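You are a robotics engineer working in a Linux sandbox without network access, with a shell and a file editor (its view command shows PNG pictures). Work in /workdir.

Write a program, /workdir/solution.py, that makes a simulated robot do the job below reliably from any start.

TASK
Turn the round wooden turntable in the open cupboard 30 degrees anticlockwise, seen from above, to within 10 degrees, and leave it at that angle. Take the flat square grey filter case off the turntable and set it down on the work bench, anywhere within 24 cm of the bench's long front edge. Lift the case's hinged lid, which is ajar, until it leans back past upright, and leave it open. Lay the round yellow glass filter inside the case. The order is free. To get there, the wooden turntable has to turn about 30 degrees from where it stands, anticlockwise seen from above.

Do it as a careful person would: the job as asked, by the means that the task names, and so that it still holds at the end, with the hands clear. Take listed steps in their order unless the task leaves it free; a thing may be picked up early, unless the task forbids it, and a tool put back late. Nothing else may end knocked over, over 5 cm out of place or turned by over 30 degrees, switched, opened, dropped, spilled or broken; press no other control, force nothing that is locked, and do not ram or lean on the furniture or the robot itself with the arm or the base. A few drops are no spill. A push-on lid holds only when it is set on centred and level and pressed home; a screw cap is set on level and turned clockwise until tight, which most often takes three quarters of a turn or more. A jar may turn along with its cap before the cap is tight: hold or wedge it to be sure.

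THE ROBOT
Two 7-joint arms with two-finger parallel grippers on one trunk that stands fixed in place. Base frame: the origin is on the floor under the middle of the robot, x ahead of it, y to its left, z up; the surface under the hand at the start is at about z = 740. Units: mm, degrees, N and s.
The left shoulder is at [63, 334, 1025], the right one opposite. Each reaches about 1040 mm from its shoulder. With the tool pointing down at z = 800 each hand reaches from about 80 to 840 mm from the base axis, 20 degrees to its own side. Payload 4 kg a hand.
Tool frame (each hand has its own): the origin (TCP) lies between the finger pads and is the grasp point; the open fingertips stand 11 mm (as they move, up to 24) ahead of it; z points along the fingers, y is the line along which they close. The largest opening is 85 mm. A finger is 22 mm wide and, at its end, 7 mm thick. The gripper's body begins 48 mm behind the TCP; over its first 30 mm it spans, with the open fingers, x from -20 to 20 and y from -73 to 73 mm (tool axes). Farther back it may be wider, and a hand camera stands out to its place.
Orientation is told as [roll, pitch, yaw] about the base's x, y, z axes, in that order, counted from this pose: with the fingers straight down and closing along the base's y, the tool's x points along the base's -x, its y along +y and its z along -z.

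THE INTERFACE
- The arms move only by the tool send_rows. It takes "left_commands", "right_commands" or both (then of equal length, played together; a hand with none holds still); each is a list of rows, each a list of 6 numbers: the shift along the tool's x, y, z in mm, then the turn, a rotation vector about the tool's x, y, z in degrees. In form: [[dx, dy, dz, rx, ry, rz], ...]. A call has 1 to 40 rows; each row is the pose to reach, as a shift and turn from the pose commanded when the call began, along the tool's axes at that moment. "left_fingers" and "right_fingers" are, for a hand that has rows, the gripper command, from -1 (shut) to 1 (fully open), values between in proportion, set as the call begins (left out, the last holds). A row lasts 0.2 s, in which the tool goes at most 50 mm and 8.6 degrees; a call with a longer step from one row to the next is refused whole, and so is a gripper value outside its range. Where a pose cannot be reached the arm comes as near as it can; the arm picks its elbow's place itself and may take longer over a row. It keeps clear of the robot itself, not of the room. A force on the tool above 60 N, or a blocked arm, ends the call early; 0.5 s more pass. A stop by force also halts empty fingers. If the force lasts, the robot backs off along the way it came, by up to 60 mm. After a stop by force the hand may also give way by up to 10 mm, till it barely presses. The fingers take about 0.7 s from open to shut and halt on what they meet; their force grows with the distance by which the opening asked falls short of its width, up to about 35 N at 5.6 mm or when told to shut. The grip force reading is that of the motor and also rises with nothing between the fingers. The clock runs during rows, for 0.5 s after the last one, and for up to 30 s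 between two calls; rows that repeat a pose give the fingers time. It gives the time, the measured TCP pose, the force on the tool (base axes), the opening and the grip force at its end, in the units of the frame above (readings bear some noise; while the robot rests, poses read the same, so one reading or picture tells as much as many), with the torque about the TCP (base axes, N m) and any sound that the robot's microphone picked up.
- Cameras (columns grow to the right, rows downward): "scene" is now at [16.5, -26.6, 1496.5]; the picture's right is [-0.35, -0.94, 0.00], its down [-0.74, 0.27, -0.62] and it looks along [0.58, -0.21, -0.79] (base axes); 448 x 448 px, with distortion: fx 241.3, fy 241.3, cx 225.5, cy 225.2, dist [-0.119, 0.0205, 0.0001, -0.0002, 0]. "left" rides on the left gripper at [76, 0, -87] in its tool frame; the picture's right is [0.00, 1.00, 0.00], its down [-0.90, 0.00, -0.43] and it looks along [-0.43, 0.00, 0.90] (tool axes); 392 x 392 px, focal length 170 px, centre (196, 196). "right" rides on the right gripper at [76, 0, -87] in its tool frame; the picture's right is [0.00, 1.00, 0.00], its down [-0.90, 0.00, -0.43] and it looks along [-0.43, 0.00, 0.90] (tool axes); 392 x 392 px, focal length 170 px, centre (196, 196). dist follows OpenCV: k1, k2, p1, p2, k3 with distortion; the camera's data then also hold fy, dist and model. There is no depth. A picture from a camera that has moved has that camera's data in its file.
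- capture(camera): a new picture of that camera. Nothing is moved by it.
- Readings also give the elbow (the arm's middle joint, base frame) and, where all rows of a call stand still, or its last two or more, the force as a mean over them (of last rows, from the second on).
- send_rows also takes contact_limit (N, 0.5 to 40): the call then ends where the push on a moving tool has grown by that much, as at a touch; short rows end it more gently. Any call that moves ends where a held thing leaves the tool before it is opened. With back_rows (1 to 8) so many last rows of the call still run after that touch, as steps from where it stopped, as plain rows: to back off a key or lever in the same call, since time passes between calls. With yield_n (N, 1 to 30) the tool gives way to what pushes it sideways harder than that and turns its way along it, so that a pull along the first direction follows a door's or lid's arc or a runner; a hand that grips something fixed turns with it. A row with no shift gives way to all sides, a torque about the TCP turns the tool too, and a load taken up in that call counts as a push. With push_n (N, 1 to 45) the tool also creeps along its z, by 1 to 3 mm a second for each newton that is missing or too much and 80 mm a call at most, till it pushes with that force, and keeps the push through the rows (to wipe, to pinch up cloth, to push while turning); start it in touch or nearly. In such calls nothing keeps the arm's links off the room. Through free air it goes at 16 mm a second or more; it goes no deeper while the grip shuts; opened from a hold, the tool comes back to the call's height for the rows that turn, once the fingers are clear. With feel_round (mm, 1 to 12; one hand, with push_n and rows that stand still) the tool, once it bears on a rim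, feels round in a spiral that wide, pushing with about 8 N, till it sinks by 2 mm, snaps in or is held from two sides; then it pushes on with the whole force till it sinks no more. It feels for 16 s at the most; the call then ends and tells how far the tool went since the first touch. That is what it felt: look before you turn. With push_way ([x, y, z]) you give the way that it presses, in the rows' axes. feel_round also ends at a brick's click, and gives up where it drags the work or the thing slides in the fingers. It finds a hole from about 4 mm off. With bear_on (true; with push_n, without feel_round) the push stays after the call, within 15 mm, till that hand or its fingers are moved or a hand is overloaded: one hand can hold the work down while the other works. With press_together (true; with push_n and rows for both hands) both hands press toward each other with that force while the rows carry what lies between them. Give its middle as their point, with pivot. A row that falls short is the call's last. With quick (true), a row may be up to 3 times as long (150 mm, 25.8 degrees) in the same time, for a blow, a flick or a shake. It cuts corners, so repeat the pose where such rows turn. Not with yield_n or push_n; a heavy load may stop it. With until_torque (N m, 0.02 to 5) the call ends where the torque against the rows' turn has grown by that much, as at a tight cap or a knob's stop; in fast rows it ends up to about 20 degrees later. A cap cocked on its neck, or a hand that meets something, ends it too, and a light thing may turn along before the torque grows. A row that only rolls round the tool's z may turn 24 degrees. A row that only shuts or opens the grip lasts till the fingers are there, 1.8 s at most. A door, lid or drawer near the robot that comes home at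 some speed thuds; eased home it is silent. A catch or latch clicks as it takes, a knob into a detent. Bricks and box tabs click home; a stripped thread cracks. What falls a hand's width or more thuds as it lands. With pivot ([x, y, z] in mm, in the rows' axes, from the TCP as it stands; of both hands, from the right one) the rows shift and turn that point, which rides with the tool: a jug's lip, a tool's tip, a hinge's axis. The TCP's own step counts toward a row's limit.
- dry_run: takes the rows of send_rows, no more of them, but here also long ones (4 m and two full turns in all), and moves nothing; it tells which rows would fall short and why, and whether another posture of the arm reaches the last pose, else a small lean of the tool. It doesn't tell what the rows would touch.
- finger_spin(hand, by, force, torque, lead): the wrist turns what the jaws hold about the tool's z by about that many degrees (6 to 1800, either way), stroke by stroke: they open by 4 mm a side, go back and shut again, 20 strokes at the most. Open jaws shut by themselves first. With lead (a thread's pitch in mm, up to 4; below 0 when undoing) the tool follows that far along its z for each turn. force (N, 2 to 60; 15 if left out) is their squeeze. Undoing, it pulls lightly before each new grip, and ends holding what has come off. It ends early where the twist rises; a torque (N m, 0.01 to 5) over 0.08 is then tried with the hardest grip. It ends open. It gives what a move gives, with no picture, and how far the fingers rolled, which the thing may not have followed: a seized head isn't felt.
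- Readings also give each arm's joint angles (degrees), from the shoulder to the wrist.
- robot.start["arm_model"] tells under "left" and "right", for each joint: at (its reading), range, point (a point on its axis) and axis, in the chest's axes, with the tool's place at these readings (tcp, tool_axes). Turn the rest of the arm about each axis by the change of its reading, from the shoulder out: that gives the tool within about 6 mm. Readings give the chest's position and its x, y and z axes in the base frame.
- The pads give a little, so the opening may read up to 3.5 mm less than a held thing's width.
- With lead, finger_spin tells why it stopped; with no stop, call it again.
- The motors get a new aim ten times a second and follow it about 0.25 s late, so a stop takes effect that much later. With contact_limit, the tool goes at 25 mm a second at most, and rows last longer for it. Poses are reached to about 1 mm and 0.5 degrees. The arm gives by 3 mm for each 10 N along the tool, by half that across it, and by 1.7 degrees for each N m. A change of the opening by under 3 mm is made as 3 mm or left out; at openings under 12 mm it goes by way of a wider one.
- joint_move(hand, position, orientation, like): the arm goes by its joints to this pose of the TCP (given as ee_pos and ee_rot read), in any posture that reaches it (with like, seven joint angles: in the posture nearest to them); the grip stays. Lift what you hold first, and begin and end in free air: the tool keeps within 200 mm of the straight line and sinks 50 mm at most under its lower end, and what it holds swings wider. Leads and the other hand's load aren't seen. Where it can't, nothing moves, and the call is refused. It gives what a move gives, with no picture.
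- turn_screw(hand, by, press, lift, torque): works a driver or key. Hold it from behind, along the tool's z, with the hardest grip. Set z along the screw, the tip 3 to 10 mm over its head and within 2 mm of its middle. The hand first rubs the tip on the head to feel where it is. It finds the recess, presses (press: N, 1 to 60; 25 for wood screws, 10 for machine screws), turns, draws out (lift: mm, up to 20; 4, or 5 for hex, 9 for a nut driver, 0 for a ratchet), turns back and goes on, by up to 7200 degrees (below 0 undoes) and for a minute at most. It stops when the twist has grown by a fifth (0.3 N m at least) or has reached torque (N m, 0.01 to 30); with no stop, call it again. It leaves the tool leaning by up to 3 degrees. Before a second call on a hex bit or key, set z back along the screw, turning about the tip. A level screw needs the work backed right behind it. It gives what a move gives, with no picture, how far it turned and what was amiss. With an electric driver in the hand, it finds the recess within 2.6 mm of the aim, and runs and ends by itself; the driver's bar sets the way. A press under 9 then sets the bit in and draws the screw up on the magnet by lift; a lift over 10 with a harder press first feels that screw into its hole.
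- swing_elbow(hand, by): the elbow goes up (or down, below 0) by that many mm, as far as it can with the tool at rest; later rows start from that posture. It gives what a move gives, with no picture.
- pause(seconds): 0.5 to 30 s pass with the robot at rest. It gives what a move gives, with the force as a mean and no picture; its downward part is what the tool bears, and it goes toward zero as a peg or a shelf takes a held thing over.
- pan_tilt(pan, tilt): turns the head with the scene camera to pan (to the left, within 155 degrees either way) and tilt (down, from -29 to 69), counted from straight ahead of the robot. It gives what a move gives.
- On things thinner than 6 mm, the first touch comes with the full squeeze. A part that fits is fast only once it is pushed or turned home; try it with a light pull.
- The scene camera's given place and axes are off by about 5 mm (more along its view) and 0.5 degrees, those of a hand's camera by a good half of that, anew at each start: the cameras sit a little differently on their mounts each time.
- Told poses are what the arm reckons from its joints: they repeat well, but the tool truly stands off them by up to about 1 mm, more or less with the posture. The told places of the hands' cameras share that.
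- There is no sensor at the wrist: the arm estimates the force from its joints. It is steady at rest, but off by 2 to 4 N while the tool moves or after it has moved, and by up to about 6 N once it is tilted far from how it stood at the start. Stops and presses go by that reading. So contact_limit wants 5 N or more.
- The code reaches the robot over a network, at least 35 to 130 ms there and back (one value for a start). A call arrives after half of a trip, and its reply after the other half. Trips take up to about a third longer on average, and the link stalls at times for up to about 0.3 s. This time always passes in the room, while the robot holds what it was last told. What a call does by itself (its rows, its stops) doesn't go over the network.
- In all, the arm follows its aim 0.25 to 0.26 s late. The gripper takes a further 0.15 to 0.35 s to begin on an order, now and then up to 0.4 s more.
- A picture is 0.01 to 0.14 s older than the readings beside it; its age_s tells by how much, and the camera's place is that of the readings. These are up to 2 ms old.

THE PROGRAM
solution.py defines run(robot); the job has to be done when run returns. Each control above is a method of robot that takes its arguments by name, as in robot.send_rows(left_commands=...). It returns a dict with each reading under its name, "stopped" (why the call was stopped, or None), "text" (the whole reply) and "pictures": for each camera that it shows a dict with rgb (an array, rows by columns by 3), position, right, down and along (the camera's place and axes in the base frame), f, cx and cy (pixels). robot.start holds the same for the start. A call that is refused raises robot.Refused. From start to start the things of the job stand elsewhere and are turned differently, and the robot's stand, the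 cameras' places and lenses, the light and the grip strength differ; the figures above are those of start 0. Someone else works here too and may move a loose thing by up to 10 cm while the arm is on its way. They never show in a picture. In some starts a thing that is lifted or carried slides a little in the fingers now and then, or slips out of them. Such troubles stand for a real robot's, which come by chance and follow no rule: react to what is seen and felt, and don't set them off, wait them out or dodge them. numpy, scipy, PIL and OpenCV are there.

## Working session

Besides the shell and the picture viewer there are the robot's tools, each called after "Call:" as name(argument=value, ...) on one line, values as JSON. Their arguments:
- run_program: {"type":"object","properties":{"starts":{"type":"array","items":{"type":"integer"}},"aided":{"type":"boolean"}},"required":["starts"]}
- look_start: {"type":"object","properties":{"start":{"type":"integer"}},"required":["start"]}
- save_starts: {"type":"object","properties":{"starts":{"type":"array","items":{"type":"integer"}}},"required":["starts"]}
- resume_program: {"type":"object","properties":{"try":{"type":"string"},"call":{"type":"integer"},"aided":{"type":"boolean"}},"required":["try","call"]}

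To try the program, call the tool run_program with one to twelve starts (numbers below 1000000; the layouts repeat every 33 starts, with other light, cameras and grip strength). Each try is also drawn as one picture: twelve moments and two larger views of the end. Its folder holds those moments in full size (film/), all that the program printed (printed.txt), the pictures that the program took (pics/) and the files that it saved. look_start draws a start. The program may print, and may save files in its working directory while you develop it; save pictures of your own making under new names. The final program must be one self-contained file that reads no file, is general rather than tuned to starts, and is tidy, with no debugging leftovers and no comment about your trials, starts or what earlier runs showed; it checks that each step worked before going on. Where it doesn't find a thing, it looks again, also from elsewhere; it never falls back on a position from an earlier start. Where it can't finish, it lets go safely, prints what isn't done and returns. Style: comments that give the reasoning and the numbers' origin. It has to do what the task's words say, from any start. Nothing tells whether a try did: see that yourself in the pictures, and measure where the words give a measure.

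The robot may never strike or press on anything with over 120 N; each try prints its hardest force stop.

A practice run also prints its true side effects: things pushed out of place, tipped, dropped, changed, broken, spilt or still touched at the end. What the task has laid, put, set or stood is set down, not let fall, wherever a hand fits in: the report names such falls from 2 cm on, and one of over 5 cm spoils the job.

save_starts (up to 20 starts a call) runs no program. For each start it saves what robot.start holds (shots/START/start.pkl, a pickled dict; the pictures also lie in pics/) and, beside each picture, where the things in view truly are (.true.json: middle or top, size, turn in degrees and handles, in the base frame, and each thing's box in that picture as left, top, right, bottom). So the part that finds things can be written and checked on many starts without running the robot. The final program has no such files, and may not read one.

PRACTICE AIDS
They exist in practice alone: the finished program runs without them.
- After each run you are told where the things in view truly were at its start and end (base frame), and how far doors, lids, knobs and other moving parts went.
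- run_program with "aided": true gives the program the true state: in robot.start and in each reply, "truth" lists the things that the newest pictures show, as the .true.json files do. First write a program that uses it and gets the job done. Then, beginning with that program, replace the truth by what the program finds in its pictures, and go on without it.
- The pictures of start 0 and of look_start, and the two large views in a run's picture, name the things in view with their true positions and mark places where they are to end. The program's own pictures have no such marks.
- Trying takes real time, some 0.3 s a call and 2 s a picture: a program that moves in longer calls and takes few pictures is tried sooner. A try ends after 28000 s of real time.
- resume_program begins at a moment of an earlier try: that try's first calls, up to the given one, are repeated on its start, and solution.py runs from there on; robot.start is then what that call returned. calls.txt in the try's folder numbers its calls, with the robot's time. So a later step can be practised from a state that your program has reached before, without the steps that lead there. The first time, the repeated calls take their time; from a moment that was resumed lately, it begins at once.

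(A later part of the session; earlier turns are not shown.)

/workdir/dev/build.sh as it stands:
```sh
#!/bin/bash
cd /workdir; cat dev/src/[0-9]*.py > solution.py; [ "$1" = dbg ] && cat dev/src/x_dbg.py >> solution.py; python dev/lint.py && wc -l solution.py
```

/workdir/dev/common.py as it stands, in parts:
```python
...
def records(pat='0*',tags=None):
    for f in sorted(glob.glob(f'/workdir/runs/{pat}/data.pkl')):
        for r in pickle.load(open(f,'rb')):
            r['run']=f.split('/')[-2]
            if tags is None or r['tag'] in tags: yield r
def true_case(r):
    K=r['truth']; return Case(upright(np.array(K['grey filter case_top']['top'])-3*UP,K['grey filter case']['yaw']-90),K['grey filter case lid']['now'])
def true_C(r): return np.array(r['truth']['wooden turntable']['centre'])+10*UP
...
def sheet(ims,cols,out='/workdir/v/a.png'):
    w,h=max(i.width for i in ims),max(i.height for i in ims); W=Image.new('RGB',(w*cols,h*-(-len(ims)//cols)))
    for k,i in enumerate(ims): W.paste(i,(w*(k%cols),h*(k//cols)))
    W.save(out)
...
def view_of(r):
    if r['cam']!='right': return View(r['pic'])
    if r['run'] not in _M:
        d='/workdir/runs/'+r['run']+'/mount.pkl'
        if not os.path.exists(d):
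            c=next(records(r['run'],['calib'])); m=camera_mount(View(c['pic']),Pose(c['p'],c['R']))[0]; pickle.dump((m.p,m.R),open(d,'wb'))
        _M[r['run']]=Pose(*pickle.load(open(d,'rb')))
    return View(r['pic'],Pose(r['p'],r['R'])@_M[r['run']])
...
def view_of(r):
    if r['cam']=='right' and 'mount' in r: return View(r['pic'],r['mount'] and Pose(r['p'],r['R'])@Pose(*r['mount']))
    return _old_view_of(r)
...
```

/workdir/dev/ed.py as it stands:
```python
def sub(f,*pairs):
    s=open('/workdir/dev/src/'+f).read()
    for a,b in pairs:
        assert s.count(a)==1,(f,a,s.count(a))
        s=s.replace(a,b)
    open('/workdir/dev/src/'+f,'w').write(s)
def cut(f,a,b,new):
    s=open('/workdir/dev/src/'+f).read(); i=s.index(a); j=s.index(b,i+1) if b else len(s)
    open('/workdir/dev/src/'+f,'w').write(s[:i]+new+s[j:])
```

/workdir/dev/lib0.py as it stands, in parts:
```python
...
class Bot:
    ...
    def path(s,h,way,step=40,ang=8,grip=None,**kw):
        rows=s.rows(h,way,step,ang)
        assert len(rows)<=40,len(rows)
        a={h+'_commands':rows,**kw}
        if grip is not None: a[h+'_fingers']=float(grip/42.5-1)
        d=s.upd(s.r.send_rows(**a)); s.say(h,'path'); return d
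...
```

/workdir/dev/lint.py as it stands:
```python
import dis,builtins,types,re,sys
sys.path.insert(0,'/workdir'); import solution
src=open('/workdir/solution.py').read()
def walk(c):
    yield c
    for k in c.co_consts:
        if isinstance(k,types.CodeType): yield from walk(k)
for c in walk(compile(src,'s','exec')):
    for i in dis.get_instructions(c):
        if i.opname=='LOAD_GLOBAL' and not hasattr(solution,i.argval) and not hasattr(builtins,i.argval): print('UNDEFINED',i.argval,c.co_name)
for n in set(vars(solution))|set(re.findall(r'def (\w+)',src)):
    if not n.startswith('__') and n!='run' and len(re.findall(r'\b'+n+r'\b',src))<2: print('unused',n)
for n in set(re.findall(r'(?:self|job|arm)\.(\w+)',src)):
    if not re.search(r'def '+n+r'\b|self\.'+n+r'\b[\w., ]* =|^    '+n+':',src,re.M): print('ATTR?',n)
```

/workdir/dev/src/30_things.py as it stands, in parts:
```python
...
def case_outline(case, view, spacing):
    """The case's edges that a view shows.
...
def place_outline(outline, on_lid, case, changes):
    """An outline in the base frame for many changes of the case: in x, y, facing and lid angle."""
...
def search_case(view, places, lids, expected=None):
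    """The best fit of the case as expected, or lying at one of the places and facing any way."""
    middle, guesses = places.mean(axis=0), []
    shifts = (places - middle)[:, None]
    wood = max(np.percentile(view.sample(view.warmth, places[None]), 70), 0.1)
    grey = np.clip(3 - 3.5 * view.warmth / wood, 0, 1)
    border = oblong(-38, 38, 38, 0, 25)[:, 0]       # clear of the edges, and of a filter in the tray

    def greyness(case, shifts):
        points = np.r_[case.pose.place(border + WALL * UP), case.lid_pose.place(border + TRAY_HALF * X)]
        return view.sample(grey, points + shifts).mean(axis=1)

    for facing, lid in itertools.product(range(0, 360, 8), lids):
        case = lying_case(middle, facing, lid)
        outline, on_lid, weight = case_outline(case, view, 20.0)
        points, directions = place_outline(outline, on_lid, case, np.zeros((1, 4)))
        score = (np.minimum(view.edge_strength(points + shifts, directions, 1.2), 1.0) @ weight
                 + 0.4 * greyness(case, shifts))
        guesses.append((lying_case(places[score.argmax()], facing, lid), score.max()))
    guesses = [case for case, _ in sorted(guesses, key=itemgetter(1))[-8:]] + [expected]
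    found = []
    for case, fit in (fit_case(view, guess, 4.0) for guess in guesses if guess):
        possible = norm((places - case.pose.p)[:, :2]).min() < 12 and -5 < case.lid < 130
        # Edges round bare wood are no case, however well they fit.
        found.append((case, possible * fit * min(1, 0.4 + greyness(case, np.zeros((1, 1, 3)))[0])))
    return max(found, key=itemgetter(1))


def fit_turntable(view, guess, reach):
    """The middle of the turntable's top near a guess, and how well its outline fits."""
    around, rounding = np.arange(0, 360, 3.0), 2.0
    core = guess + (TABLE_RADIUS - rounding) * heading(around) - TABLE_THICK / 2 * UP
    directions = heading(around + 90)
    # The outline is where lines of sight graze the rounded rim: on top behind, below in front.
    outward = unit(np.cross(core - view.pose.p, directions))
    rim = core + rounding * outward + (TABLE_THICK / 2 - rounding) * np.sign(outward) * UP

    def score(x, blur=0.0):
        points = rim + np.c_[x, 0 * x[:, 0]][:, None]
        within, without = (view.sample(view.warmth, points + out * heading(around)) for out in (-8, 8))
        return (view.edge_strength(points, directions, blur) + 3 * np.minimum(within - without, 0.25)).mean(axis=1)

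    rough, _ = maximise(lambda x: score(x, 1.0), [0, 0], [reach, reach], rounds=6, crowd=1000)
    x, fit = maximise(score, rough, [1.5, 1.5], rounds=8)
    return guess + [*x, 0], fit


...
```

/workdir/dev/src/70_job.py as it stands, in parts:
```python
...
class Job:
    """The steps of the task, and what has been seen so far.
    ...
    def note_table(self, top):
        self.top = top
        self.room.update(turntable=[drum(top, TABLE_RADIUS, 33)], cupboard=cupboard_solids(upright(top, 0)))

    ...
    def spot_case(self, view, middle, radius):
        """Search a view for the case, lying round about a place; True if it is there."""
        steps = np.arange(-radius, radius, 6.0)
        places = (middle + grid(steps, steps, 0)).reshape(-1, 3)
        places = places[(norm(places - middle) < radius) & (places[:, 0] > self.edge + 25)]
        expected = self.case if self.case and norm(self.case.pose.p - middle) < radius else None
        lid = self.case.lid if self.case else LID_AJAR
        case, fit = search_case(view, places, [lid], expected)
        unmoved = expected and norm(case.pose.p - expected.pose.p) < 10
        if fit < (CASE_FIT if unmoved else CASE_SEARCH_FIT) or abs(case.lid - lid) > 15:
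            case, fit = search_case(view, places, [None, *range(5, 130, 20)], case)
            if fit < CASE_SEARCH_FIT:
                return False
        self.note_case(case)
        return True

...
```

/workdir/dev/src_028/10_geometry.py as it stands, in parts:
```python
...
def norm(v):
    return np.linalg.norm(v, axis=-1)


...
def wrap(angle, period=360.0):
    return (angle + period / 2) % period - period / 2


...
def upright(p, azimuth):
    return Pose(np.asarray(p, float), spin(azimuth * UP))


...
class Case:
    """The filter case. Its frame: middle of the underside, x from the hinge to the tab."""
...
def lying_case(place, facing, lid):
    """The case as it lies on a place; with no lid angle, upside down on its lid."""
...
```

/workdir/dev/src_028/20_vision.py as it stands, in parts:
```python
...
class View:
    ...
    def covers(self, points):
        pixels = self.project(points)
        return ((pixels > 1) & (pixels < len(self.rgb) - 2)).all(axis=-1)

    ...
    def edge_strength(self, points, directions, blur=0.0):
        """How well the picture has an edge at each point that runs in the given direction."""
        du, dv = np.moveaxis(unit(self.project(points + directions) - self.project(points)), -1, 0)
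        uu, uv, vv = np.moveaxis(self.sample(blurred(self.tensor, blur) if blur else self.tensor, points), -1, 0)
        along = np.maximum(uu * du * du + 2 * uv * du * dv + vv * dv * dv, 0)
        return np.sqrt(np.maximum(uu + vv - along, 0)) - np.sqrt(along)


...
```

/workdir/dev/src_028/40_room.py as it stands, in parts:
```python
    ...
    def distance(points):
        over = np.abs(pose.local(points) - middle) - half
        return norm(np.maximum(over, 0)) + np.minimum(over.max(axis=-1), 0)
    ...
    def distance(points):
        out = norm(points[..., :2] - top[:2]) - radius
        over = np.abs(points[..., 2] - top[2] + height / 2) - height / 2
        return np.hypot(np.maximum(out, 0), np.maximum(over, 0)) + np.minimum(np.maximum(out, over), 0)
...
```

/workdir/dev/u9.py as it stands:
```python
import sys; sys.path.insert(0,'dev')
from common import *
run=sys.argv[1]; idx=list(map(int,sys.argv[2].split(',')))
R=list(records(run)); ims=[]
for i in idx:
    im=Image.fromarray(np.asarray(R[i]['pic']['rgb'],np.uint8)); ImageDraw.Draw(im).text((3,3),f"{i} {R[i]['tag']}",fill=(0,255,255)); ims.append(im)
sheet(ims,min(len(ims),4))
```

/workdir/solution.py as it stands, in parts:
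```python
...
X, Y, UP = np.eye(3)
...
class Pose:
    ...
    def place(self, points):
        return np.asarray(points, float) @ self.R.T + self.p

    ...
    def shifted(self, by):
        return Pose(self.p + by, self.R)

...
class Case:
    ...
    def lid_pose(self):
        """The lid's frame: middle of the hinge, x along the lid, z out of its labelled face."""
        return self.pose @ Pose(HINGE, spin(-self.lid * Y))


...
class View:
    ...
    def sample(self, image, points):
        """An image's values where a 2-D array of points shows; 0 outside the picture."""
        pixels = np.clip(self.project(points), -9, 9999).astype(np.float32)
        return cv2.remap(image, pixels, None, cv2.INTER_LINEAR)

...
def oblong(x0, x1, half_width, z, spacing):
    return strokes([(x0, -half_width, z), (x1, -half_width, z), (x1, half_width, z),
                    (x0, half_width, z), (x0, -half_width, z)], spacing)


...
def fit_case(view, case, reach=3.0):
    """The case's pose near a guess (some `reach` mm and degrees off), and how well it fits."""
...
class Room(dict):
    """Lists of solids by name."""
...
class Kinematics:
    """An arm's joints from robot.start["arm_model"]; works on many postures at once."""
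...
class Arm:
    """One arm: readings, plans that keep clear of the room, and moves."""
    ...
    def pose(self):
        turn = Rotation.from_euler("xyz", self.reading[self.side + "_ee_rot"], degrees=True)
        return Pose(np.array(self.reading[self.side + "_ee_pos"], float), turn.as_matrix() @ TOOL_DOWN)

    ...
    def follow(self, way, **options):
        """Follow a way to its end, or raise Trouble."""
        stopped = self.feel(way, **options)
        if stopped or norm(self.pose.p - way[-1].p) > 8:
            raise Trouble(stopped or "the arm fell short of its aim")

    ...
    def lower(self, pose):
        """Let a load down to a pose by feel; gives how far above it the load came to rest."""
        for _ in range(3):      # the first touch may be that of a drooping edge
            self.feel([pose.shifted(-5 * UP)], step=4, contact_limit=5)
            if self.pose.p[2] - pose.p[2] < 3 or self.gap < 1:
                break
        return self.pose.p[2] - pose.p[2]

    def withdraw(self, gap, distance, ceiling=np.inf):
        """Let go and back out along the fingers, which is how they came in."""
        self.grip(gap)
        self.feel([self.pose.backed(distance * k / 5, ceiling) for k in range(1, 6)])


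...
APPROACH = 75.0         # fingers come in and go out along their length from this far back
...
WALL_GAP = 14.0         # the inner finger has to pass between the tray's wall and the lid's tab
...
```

View /workdir/runs/030_start23/film.png

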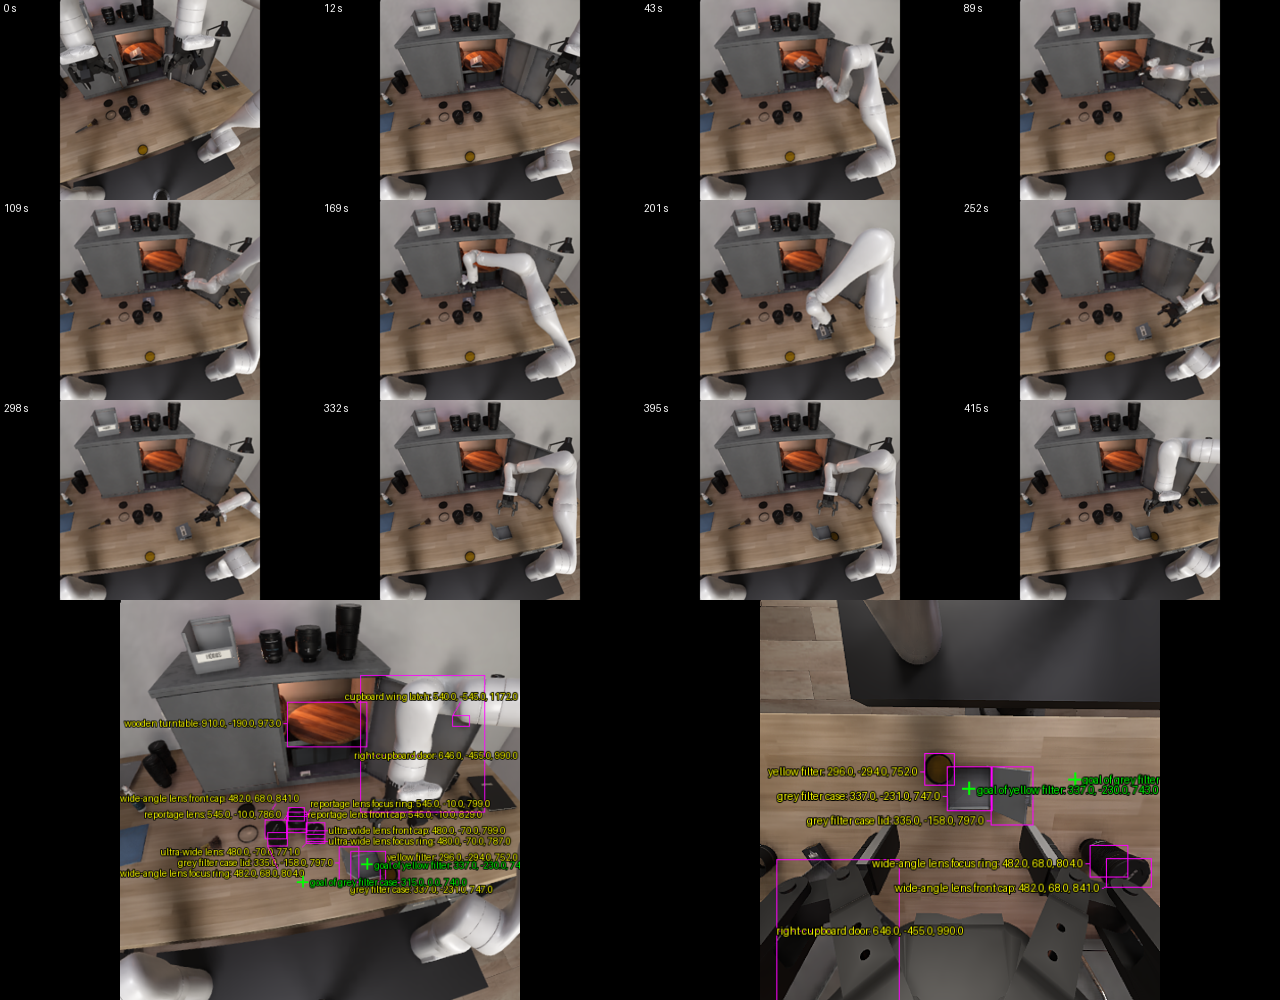

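```bash
cd /workdir && python - <<'EOF'
import sys; sys.path.insert(0,'dev')
from common import *
for i,r in enumerate(records('030_start23')):
    K=r['truth']
    if 5<i<12: print(i,r['tag'],K.get('reportage lens',{}).get('centre'),K.get('reportage lens',{}).get('yaw'))
    if i>20: print(i,r['tag'],K['yellow filter']['centre'],K['yellow filter']['tilt'])
EOF
for f in runs/0*/log.txt; do grep -H "left the tool" $f | grep feel | sed 's/runs\///; s/\/log.txt.*feel stopped in//; s/(right hand).* t\([0-9]\)/ t\1/; s/ gap.*//'; done; ls runs | wc -l; grep -c "left the tool" runs/0*/printed.txt | grep -v ":0" | wc -l;  grep -h "" runs/0[12]*/printed.txt | grep "opening reads" | sed 's/reads [0-9.]* mm/reads/' | sort | uniq -c
```

```text
6 take_case/confirm_case/hand_view [572.0, 0.0, 786.0] -82.0
7 fetch_case/find_case/view_from/hand_view [572.0, 0.0, 786.0] -82.0
8 fetch_case/find_case/view_from/hand_view [572.0, 0.0, 786.0] -82.0
9 straighten_case/confirm_case/hand_view [572.0, 0.0, 786.0] -82.0
10 fetch_case/find_case/view_from/hand_view [545.0, -10.0, 786.0] -116.0
11 take_case/confirm_case/hand_view [545.0, -10.0, 786.0] -116.0
21 find_filter/<genexpr>/views/head_views [221.0, 22.0, 743.0] 0
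22 attempt/lay_filter/take_filter/hand_view [221.0, 22.0, 743.0] 0
23 attempt/lay_filter/take_filter/hand_view [221.0, 22.0, 743.0] 0
24 attempt/lay_filter/take_filter/hand_view [221.0, 22.0, 743.0] 0
25 fetch_case/find_case/view_from/hand_view [296.0, -294.0, 752.0] 15
26 attempt/lay_filter/filter_inside/hand_view [296.0, -294.0, 752.0] 15
27 find_filter/<genexpr>/views/head_views [296.0, -294.0, 752.0] 15
28 fetch_case/find_case/view_from/hand_view [296.0, -294.0, 752.0] 15
29 attempt/lay_filter/filter_inside/hand_view [296.0, -294.0, 752.0] 15
30 find_filter/<genexpr>/views/head_views [296.0, -294.0, 752.0] 15
31 fetch_case/find_case/view_from/hand_view [296.0, -294.0, 752.0] 15
32 attempt/lay_filter/filter_inside/hand_view [296.0, -294.0, 752.0] 15
33 find_filter/<genexpr>/views/head_views [296.0, -294.0, 752.0] 15
34 fetch_case/find_case/view_from/hand_view [296.0, -294.0, 752.0] 15
35 attempt/lay_filter/filter_inside/hand_view [296.0, -294.0, 752.0] 15
36 find_filter/<genexpr>/views/head_views [296.0, -294.0, 752.0] 15
023_start1 row 1  t84.9 [ 367.3 -232.   796.5]
023_start23 row 29  t201.7 [ 284.5 -551.6  791. ]
023_start23 row 9  t350.7 [ 257.9 -121.9  790.5]
024_start100 row 6  t73.8 [ 699.6 -219.1 1024.2]
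024_start106 row 40  t83.8 [ 333.  -206.8  795.3]
024_start113 row 26  t79.3 [ 506.3 -180.   795.4]
024_start115 row 10  t284.9 [ 268.1 -151.   861.8]
024_start122 row 8  t105.5 [ 680.1 -218.6 1024.5]
026_start8 row 5  t73.7 [ 664.5 -168.5 1024.6]
030_start23 row 8  t101.9 [ 670.  -220.  1024.3]
030_start23 row 16  t365.7 [ 285.9 -285.3  929.9]
104
11
      3 opening the lid: the opening reads, which is not the lid
```

```bash
cd /workdir && F() { grep -v '^  \[\] JM\|plan ' runs/$1/log.txt | sed 's/(right hand).* t\([0-9]\)/ t\1/; s/ q\[[^]]*\]//; s/\.0\([],]\)/\1/g; s/  */ /g; s/ None / /' | cut -c1-170; }; F 030_start12 | awk '/t226.5/{p=1} p' | head -8; grep -n "22[4-9]\.[0-9] s\|23[0-6]\.[0-9] s" runs/030_start12/calls.txt | cut -c1-80; F 030_start31 | awk '/INJECT/{p=1} p' | grep 'PIC\|search' | head -8; python dev/u9.py 030_start31 7,8,9
```

```text
 [55] feel t226.5 [ 436.8 -292.2 766. ] gap 2.9 F[-2.3, 0.4, -2.4] 
 [55] feel t227.7 [ 436.8 -292.2 781.2] gap 2.9 F[-3.1, 0.6, -3.7] 
 [55] feel t229.2 [ 435.5 -292.7 790.6] gap 2.9 F[-1.7, 0.4, -2.5] 
 [55] feel stopped in row 8 t231.6 [ 434.4 -292.8 765.9] gap 2.9 F[-1.9, -0.3, -1.7] 
 [55] lower -0.07 
 [55] feel t232.8 [ 434.4 -292.8 765.9] gap 14.0 F[-1.7, -0.4, -2] 
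 [55] feel t234.3 [ 435.3 -358.4 788.3] gap 14.0 F[-2.1, 1.3, -2.2] 
 [55] feel t236.0 [ 435.3 -358.5 788.1] gap 85.1 F[-2.3, 1, -2.4] 
86:86 224.7 s send_rows
87:87 224.8 s capture
88:88 226.5 s send_rows
89:89 227.7 s send_rows
90:90 229.2 s send_rows
91:91 231.6 s send_rows
92:92 232.8 s send_rows
93:93 234.3 s send_rows
94:94 236.0 s send_rows
PIC 7 fetch_case/find_case/view_from/hand_view [[960, -189, 973], 30.3] [[732, -107, 747], -40, 0] [77.7] [[405, 62, 743], 0]
 [21] search_case Case([802. -24.2 740. ] f-130.7 l35.5) 0.59 
 [42] search_case Case([792.8 -35.9 760.2] f48.9 l2.6) 0.60 
PIC 8 fetch_case/find_case/view_from/hand_view [[960, -189, 973], 30.3] [[732, -107, 747], -40, 0] [77.7] [[405, 62, 743], 0]
 [48] search_case Case([ 733.3 -105.9 740. ] f140.0 l-0.3) 0.51 
 [70] search_case Case([ 733. -107.5 760.2] f-129.3 l2.6) 0.67 
PIC 9 fetch_case/find_case/view_from/hand_view [[960, -189, 973], 30.3] [[732, -107, 747], -40, 0] [77.7] [[405, 62, 743], 0]
 [76] search_case Case([ 735. -102.6 740. ] f50.8 l6.5) 0.61 
```

View /workdir/v/a.png

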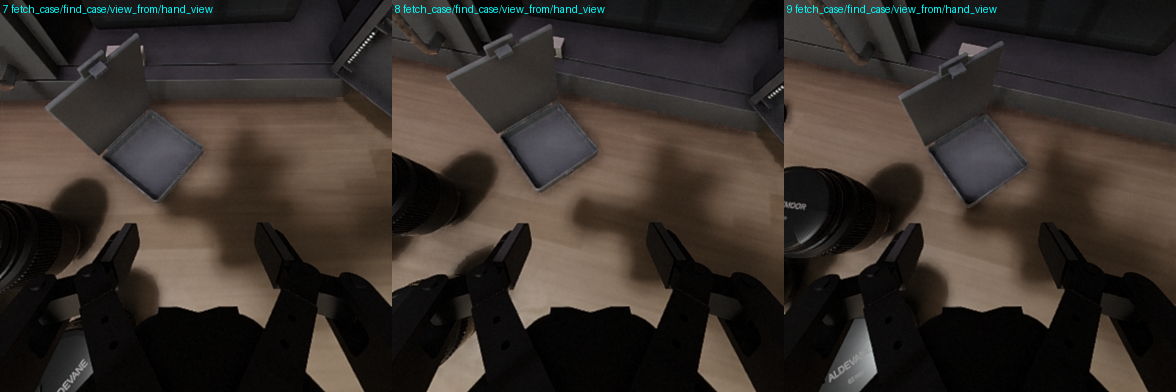

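```bash
cd /workdir && dev/build.sh >/dev/null && cat >> solution.py <<'EOF'

def run(robot):
    Kinematics.__init__=lambda *a:None
    a=Arm(robot,'right',Room()); P=a.pose; print(a.gap)
    a.follow([P.shifted(45*UP)],step=8); a.follow([P.shifted(15*UP)],step=8); a.lower(P); a.withdraw(WALL_GAP,APPROACH,ceiling=P.p[2]+22)
EOF
python - <<'EOF'
import sys; sys.path.insert(0,'dev')
from common import *
R=list(records('030_start31'))
for r in R[7:10]:
    v=view_of(r); c,f=fit_case(v,true_case(r)); 
    border = oblong(-38, 38, 38, 0, 25)[:, 0]
    print(c.pose.p,c.facing,c.lid,f, v.sample(v.warmth,c.lid_pose.place(border+47*X)[None]).mean(), v.sample(v.warmth,c.pose.place(border*3)[None]))
EOF
```

```text
[ 734.59 -103.51  740.  ] -129.87284144371526 75.87783124102567 0.6829650928449272 0.057169575 [[ 0.16  0.2   0.14  0.14  0.23  0.25  0.19  0.18 -0.    0.07  0.06  0.17]]
[ 735.1  -102.41  740.  ] -129.9787315100843 75.67131168565984 0.6957679572190674 0.06320978 [[ 0.15  0.2   0.03  0.14  0.23  0.21  0.18  0.18 -0.01  0.06  0.06  0.17]]
[ 733.11 -104.64  740.  ] -129.84725274476136 76.98542397546501 0.6728030481640007 0.053947315 [[ 0.15  0.2   0.14  0.14  0.24  0.25  0.19  0.2  -0.01  0.07  0.05  0.17]]
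```

Call:
resume_program(try="030_start12", call=88, aided=true)

```text
start 12: the program ran to its end; ended at 234 s after 5 calls; force stops 0; side effects: filter case was dropped, not set down; picture: runs/031_start12/film.png
truly, at the start (base frame, mm): wooden turntable middle [960.0, -240.0, 973.0], turned to -0.0 degrees (shut 0.0, open 360.0); grey filter case middle [884.0, -134.0, 990.0], turned -135.0 degrees; bench front strip top [365.0, -50.0, 740.0], turned -90.0 degrees; grey filter case lid middle [888.0, -138.0, 1020.0], turned to 24.6 degrees (shut 0.0, open 125.0); yellow filter middle [374.0, 47.0, 743.0], turned 21.0 degrees; grey filter case top [885.0, -135.0, 986.0], turned -135.0 degrees; wide-angle lens front cap middle [532.0, 18.0, 841.0], turned -70.0 degrees; wide-angle lens focus ring middle [532.0, 18.0, 804.0], turned to 0.0 degrees (shut 0.0, open 120.0); wide-angle lens middle [532.0, 18.0, 792.0], turned -70.0 degrees
truly, at the end (base frame, mm): wooden turntable middle [960.0, -240.0, 973.0], turned to 29.4 degrees (shut 0.0, open 360.0); grey filter case middle [390.0, -260.0, 747.0], turned 1.0 degrees; bench front strip top [365.0, -50.0, 740.0], turned -90.0 degrees; grey filter case lid middle [390.0, -254.0, 779.0], turned to 27.8 degrees (shut 0.0, open 125.0); yellow filter middle [374.0, 47.0, 743.0], turned 21.0 degrees; grey filter case top [390.0, -259.0, 743.0], turned 1.0 degrees; ultra-wide lens focus ring middle [530.0, -120.0, 787.0], turned to 0.0 degrees (shut 0.0, open 120.0); ultra-wide lens front cap middle [530.0, -120.0, 799.0], turned -115.0 degrees; ultra-wide lens middle [530.0, -120.0, 771.0], turned -115.0 degrees; ultra-wide lens aperture ring middle [530.0, -120.0, 760.0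], turned to 0.0 degrees (shut 0.0, open 51.0); rear lens cap middle [530.0, -120.0, 747.0], turned -115.0 degrees; camera battery middle [556.0, -640.0, 750.0], turned -70.0 degrees; right cupboard door middle [696.0, -505.0, 990.0], turned to 128.0 degrees (shut 0.0, open 128.0); reportage lens middle [622.0, -50.0, 786.0], turned -82.0 degrees; reportage lens focus ring middle [622.0, -50.0, 799.0], turned to 0.0 degrees (shut 0.0, open 120.0); reportage lens front cap middle [622.0, -50.0, 829.0], turned -82.0 degrees
truly, parts that move: wooden turntable turns from 0 (shut) to 360 (open) degrees: -0 at the start, -0 to 29.4 on the way, 29.4 at the end; grey filter case lid turns from 0 (shut) to 125 (open) degrees: 24.6 at the start, 2.6 to 33.2 on the way, 27.8 at the end; wide-angle lens focus ring turns from 0 (shut) to 120 (open) degrees: 0 at the start, 0 to 0 on the way, 0 at the end; cupboard wing latch turns from 0 (shut) to 90 (open) degrees: 90 at the start, 90 to 90 on the way, 90 at the end; right cupboard door turns from 0 (shut) to 128 (open) degrees: 128 at the start, 128 to 128 on the way, 128 at the end; ultra-wide lens focus ring turns from 0 (shut) to 120 (open) degrees: 0 at the start, 0 to 0 on the way, 0 at the end; reportage lens focus ring turns from 0 (shut) to 120 (open) degrees: 0 at the start, 0 to 0 on the way, 0 at the end; left cupboard door turns from 0 (shut) to 125 (open) degrees: 0 at the start, 0 to 0 on the way, 0 at the end
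2.9
```

```bash
cd /workdir && grep -A14 "^PIC 27" runs/030_start23/log.txt | cut -c1-200; cat > /tmp/e.py <<'EOF'
import sys; sys.path.insert(0,'dev')
from ed import *
cut('30_things.py','    for facing, lid in itertools.product(range(0, 360, 8), lids):','def fit_turntable','''    def best_place(facing, lid):
        case = lying_case(middle, facing, lid)
        outline, on_lid, weight = case_outline(case, view, 20.0)
        points, directions = place_outline(outline, on_lid, case, np.zeros((1, 4)))
        score = (np.minimum(view.edge_strength(points + shifts, directions, 1.2), 1.0) @ weight
                 + 0.4 * greyness(case, shifts))
        return lying_case(places[score.argmax()], facing, lid), score.max()

    guesses, found = [expected] if expected else [], []
    for lid in lids:
        ranked = sorted((best_place(facing, lid) for facing in range(0, 360, 8)), key=itemgetter(1))
        guesses += [case for case, _ in ranked[-max(8 // len(lids), 3):]]
    for case, fit in (fit_case(view, guess, 4.0) for guess in guesses):
        possible = norm((places - case.pose.p)[:, :2]).min() < 12 and -5 < case.lid < 130
        # Edges round bare wood are no case, however well they fit.
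        found.append((case, possible * fit * min(1, 0.4 + greyness(case, np.zeros((1, 1, 3)))[0])))
    # An open tray by itself passes for a shut case, so a fit that also explains a raised lid goes first.
    return max(found, key=lambda pair: pair[1] + 0.001 * min(pair[0].lid, 60))


''')
sub('30_things.py',("    middle, guesses = places.mean(axis=0), []\n","    middle = places.mean(axis=0)\n"))
sub('70_job.py',("        places = places[(norm(places - middle) < radius) & (places[:, 0] > self.edge + 25)]\n",
'''        places = places[(norm(places - middle) < radius) & (places[:, 0] > self.edge + 25)
                        & (self.room.distance(places, ["cupboard"]) > 25)]
'''))
EOF
python /tmp/e.py; cat > dev/u15.py <<'EOF'
import sys; sys.path.insert(0,'dev')
from common import *
from multiprocessing import Pool
def one(a):
    run,i=a; r=list(records(run))[i]; K=r['truth']; v=view_of(r); c=np.array(K['grey filter case']['centre']); c[2]=740
    j=Job.__new__(Job); j.room=Room(); j.note_table(true_C(r)); j.edge=j.top[0]-720; j.case=Case(upright(c+[-30,-40,0],170),25)
    S=[]; sc=search_case
    globals()['search_case']=lambda *a:S.append(sc(*a)) or S[-1]
    t=time.process_time(); ok=j.spot_case(v,j.case.pose.p,180); globals()['search_case']=sc
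    return run,i,bool(v.covers(c)),'true',round(wrap(K['grey filter case']['yaw']+(90 if K['grey filter case']['tilt']>90 else -90))),K['grey filter case']['tilt'],K['grey filter case lid']['now'],ok,[(round(norm((a.pose.p-c)[:2])),round(a.facing),'U' if a.upturned else round(a.lid),round(float(f),2)) for a,f in S],round(time.process_time()-t)
A=[]
for run in sorted(d.split('/')[-1] for p in sys.argv[1:] for d in glob.glob('runs/'+p)):
    n=0
    for i,r in enumerate(records(run)):
        K=r['truth']
        if r['cam']=='right' and 'find_case' in r['tag'] and 'grey filter case' in K and K['grey filter case']['centre'][0]>480 and K['grey filter case']['centre'][2]<800 and n<3: A.append((run,i)); n+=1
with Pool(os.cpu_count()) as p:
    for x in p.imap(one,A): print(*x,flush=True)
EOF
nproc; OMP_NUM_THREADS=1 timeout 570 python dev/u15.py '030*' '029*' '028*'
```

```text
PIC 27 find_filter/<genexpr>/views/head_views [[910.0, -190.0, 973.0], 30.0] [[337.0, -231.0, 747.0], 1.0, 0] [118.3] [[296.0, -294.0, 752.0], 15]
  [115] find_filter [ 292.7 -300.7  740. ] 0.80 
  [116] plan None 
laying the filter in the case: there is no free way for the arm
PIC 28 fetch_case/find_case/view_from/hand_view [[910.0, -190.0, 973.0], 30.0] [[337.0, -231.0, 747.0], 1.0, 0] [118.3] [[296.0, -294.0, 752.0], 15]
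  [122] search_case Case([ 338.1 -231.1  740. ] f-89.3 l117.6) 0.73 
  [122] plan Plan([ 391.8 -283.4  790.1] z[ 0. -0. -1.] q[-17.  35. -34. 126.  40.  30.  88.] sp10) 
  [122] plan Plan([ 391.8 -283.4  790.1] z[ 0. -0. -1.] q[-17.  35. -34. 126.  40.  30.  88.] sp10) 
PIC 29 attempt/lay_filter/filter_inside/hand_view [[910.0, -190.0, 973.0], 30.0] [[337.0, -231.0, 747.0], 1.0, 0] [118.3] [[296.0, -294.0, 752.0], 15]
  [122] find_filter [ 289.1 -292.1  743. ] 0.65 
PIC 30 find_filter/<genexpr>/views/head_views [[910.0, -190.0, 973.0], 30.0] [[337.0, -231.0, 747.0], 1.0, 0] [118.3] [[296.0, -294.0, 752.0], 15]
  [122] find_filter [ 290.  -300.7  740. ] 0.82 
  [123] plan None 
laying the filter in the case: there is no free way for the arm
PIC 31 fetch_case/find_case/view_from/hand_view [[910.0, -190.0, 973.0], 30.0] [[337.0, -231.0, 747.0], 1.0, 0] [118.3] [[296.0, -294.0, 752.0], 15]
2
028_start6 0 True true 67 177 2.6 True [] 29
029_start3 0 True true -70 0 13.3 True [] 21
030_start10 7 True true 172 0 21.3 True [] 4
030_start11 7 True true 138 177 2.6 True [] 26
030_start11 9 True true 138 177 2.6 False [] 21
030_start11 11 True true 138 177 2.6 True [] 22
030_start12 7 True true -140 177 2.8 True [] 23
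030_start15 7 True true -50 177 2.6 False [] 31
030_start15 8 True true -50 177 2.6 False [] 30
030_start15 9 True true -50 177 2.6 True [] 32
030_start20 7 True true 6 0 16.5 True [] 4
030_start20 8 True true 6 0 16.5 True [] 4
030_start20 9 True true 6 0 16.5 True [] 4
030_start23 7 True true -92 0 2.8 True [] 29
030_start23 8 True true -92 0 2.8 True [] 27
030_start31 7 True true -130 0 77.7 True [] 24
030_start31 8 True true -130 0 77.7 True [] 24
030_start31 9 True true -130 0 77.7 True [] 23
030_start32 7 True true -170 177 2.8 False [] 29
030_start32 8 True true -170 177 2.8 False [] 31
030_start32 9 True true -170 177 2.8 True [] 31
```

```bash
cd /workdir && sed -i "s/globals()\['search_case'\]/common.search_case/g; s/^from multiprocessing/import common\nfrom multiprocessing/" dev/u15.py && OMP_NUM_THREADS=1 timeout 570 python dev/u15.py '030_start1[15]' '030_start3*'; python - <<'EOF'
import sys; sys.path.insert(0,'dev')
from common import *
ims=[]
for run,idx in (('030_start11',(7,9)),('030_start15',(7,8,9)),('030_start32',(7,8,9))):
    R=list(records(run))
    for i in idx:
        im=Image.fromarray(np.asarray(R[i]['pic']['rgb'],np.uint8)); ImageDraw.Draw(im).text((3,3),f"{run} {i}",fill=(0,255,255)); ims.append(im)
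sheet(ims,4)
EOF
```

```text
030_start11 7 True true 138 177 2.6 True [(1, 138, 1, 0.52), (2, 139, 'U', 0.71)] 27
030_start11 9 True true 138 177 2.6 False [(3, -42, -2, 0.49), (4, 48, 'U', 0.59)] 23
030_start11 11 True true 138 177 2.6 True [(1, 48, 1, 0.51), (4, 48, 'U', 0.62)] 22
030_start15 7 True true -50 177 2.6 False [(10, -46, 29, 0.22), (3, 133, 82, 0.31)] 32
030_start15 8 True true -50 177 2.6 False [(2, 130, 27, 0.35), (0, -140, 'U', 0.44)] 30
030_start15 9 True true -50 177 2.6 True [(3, 42, 4, 0.51), (2, -50, 'U', 0.7)] 33
030_start31 7 True true -130 0 77.7 True [(2, -130, 53, 0.55), (4, -130, 76, 0.68)] 24
030_start31 8 True true -130 0 77.7 True [(2, 140, 0, 0.53), (6, -130, 76, 0.7)] 23
030_start31 9 True true -130 0 77.7 True [(5, 51, 6, 0.6), (3, -130, 77, 0.67)] 23
030_start32 7 True true -170 177 2.8 False [(3, 100, 11, 0.28), (1, -171, 'U', 0.42)] 30
030_start32 8 True true -170 177 2.8 False [(11, 98, 6, 0.37), (29, 92, 111, 0.38)] 30
030_start32 9 True true -170 177 2.8 True [(7, 101, 1, 0.56), (6, 10, 'U', 0.77)] 30
```

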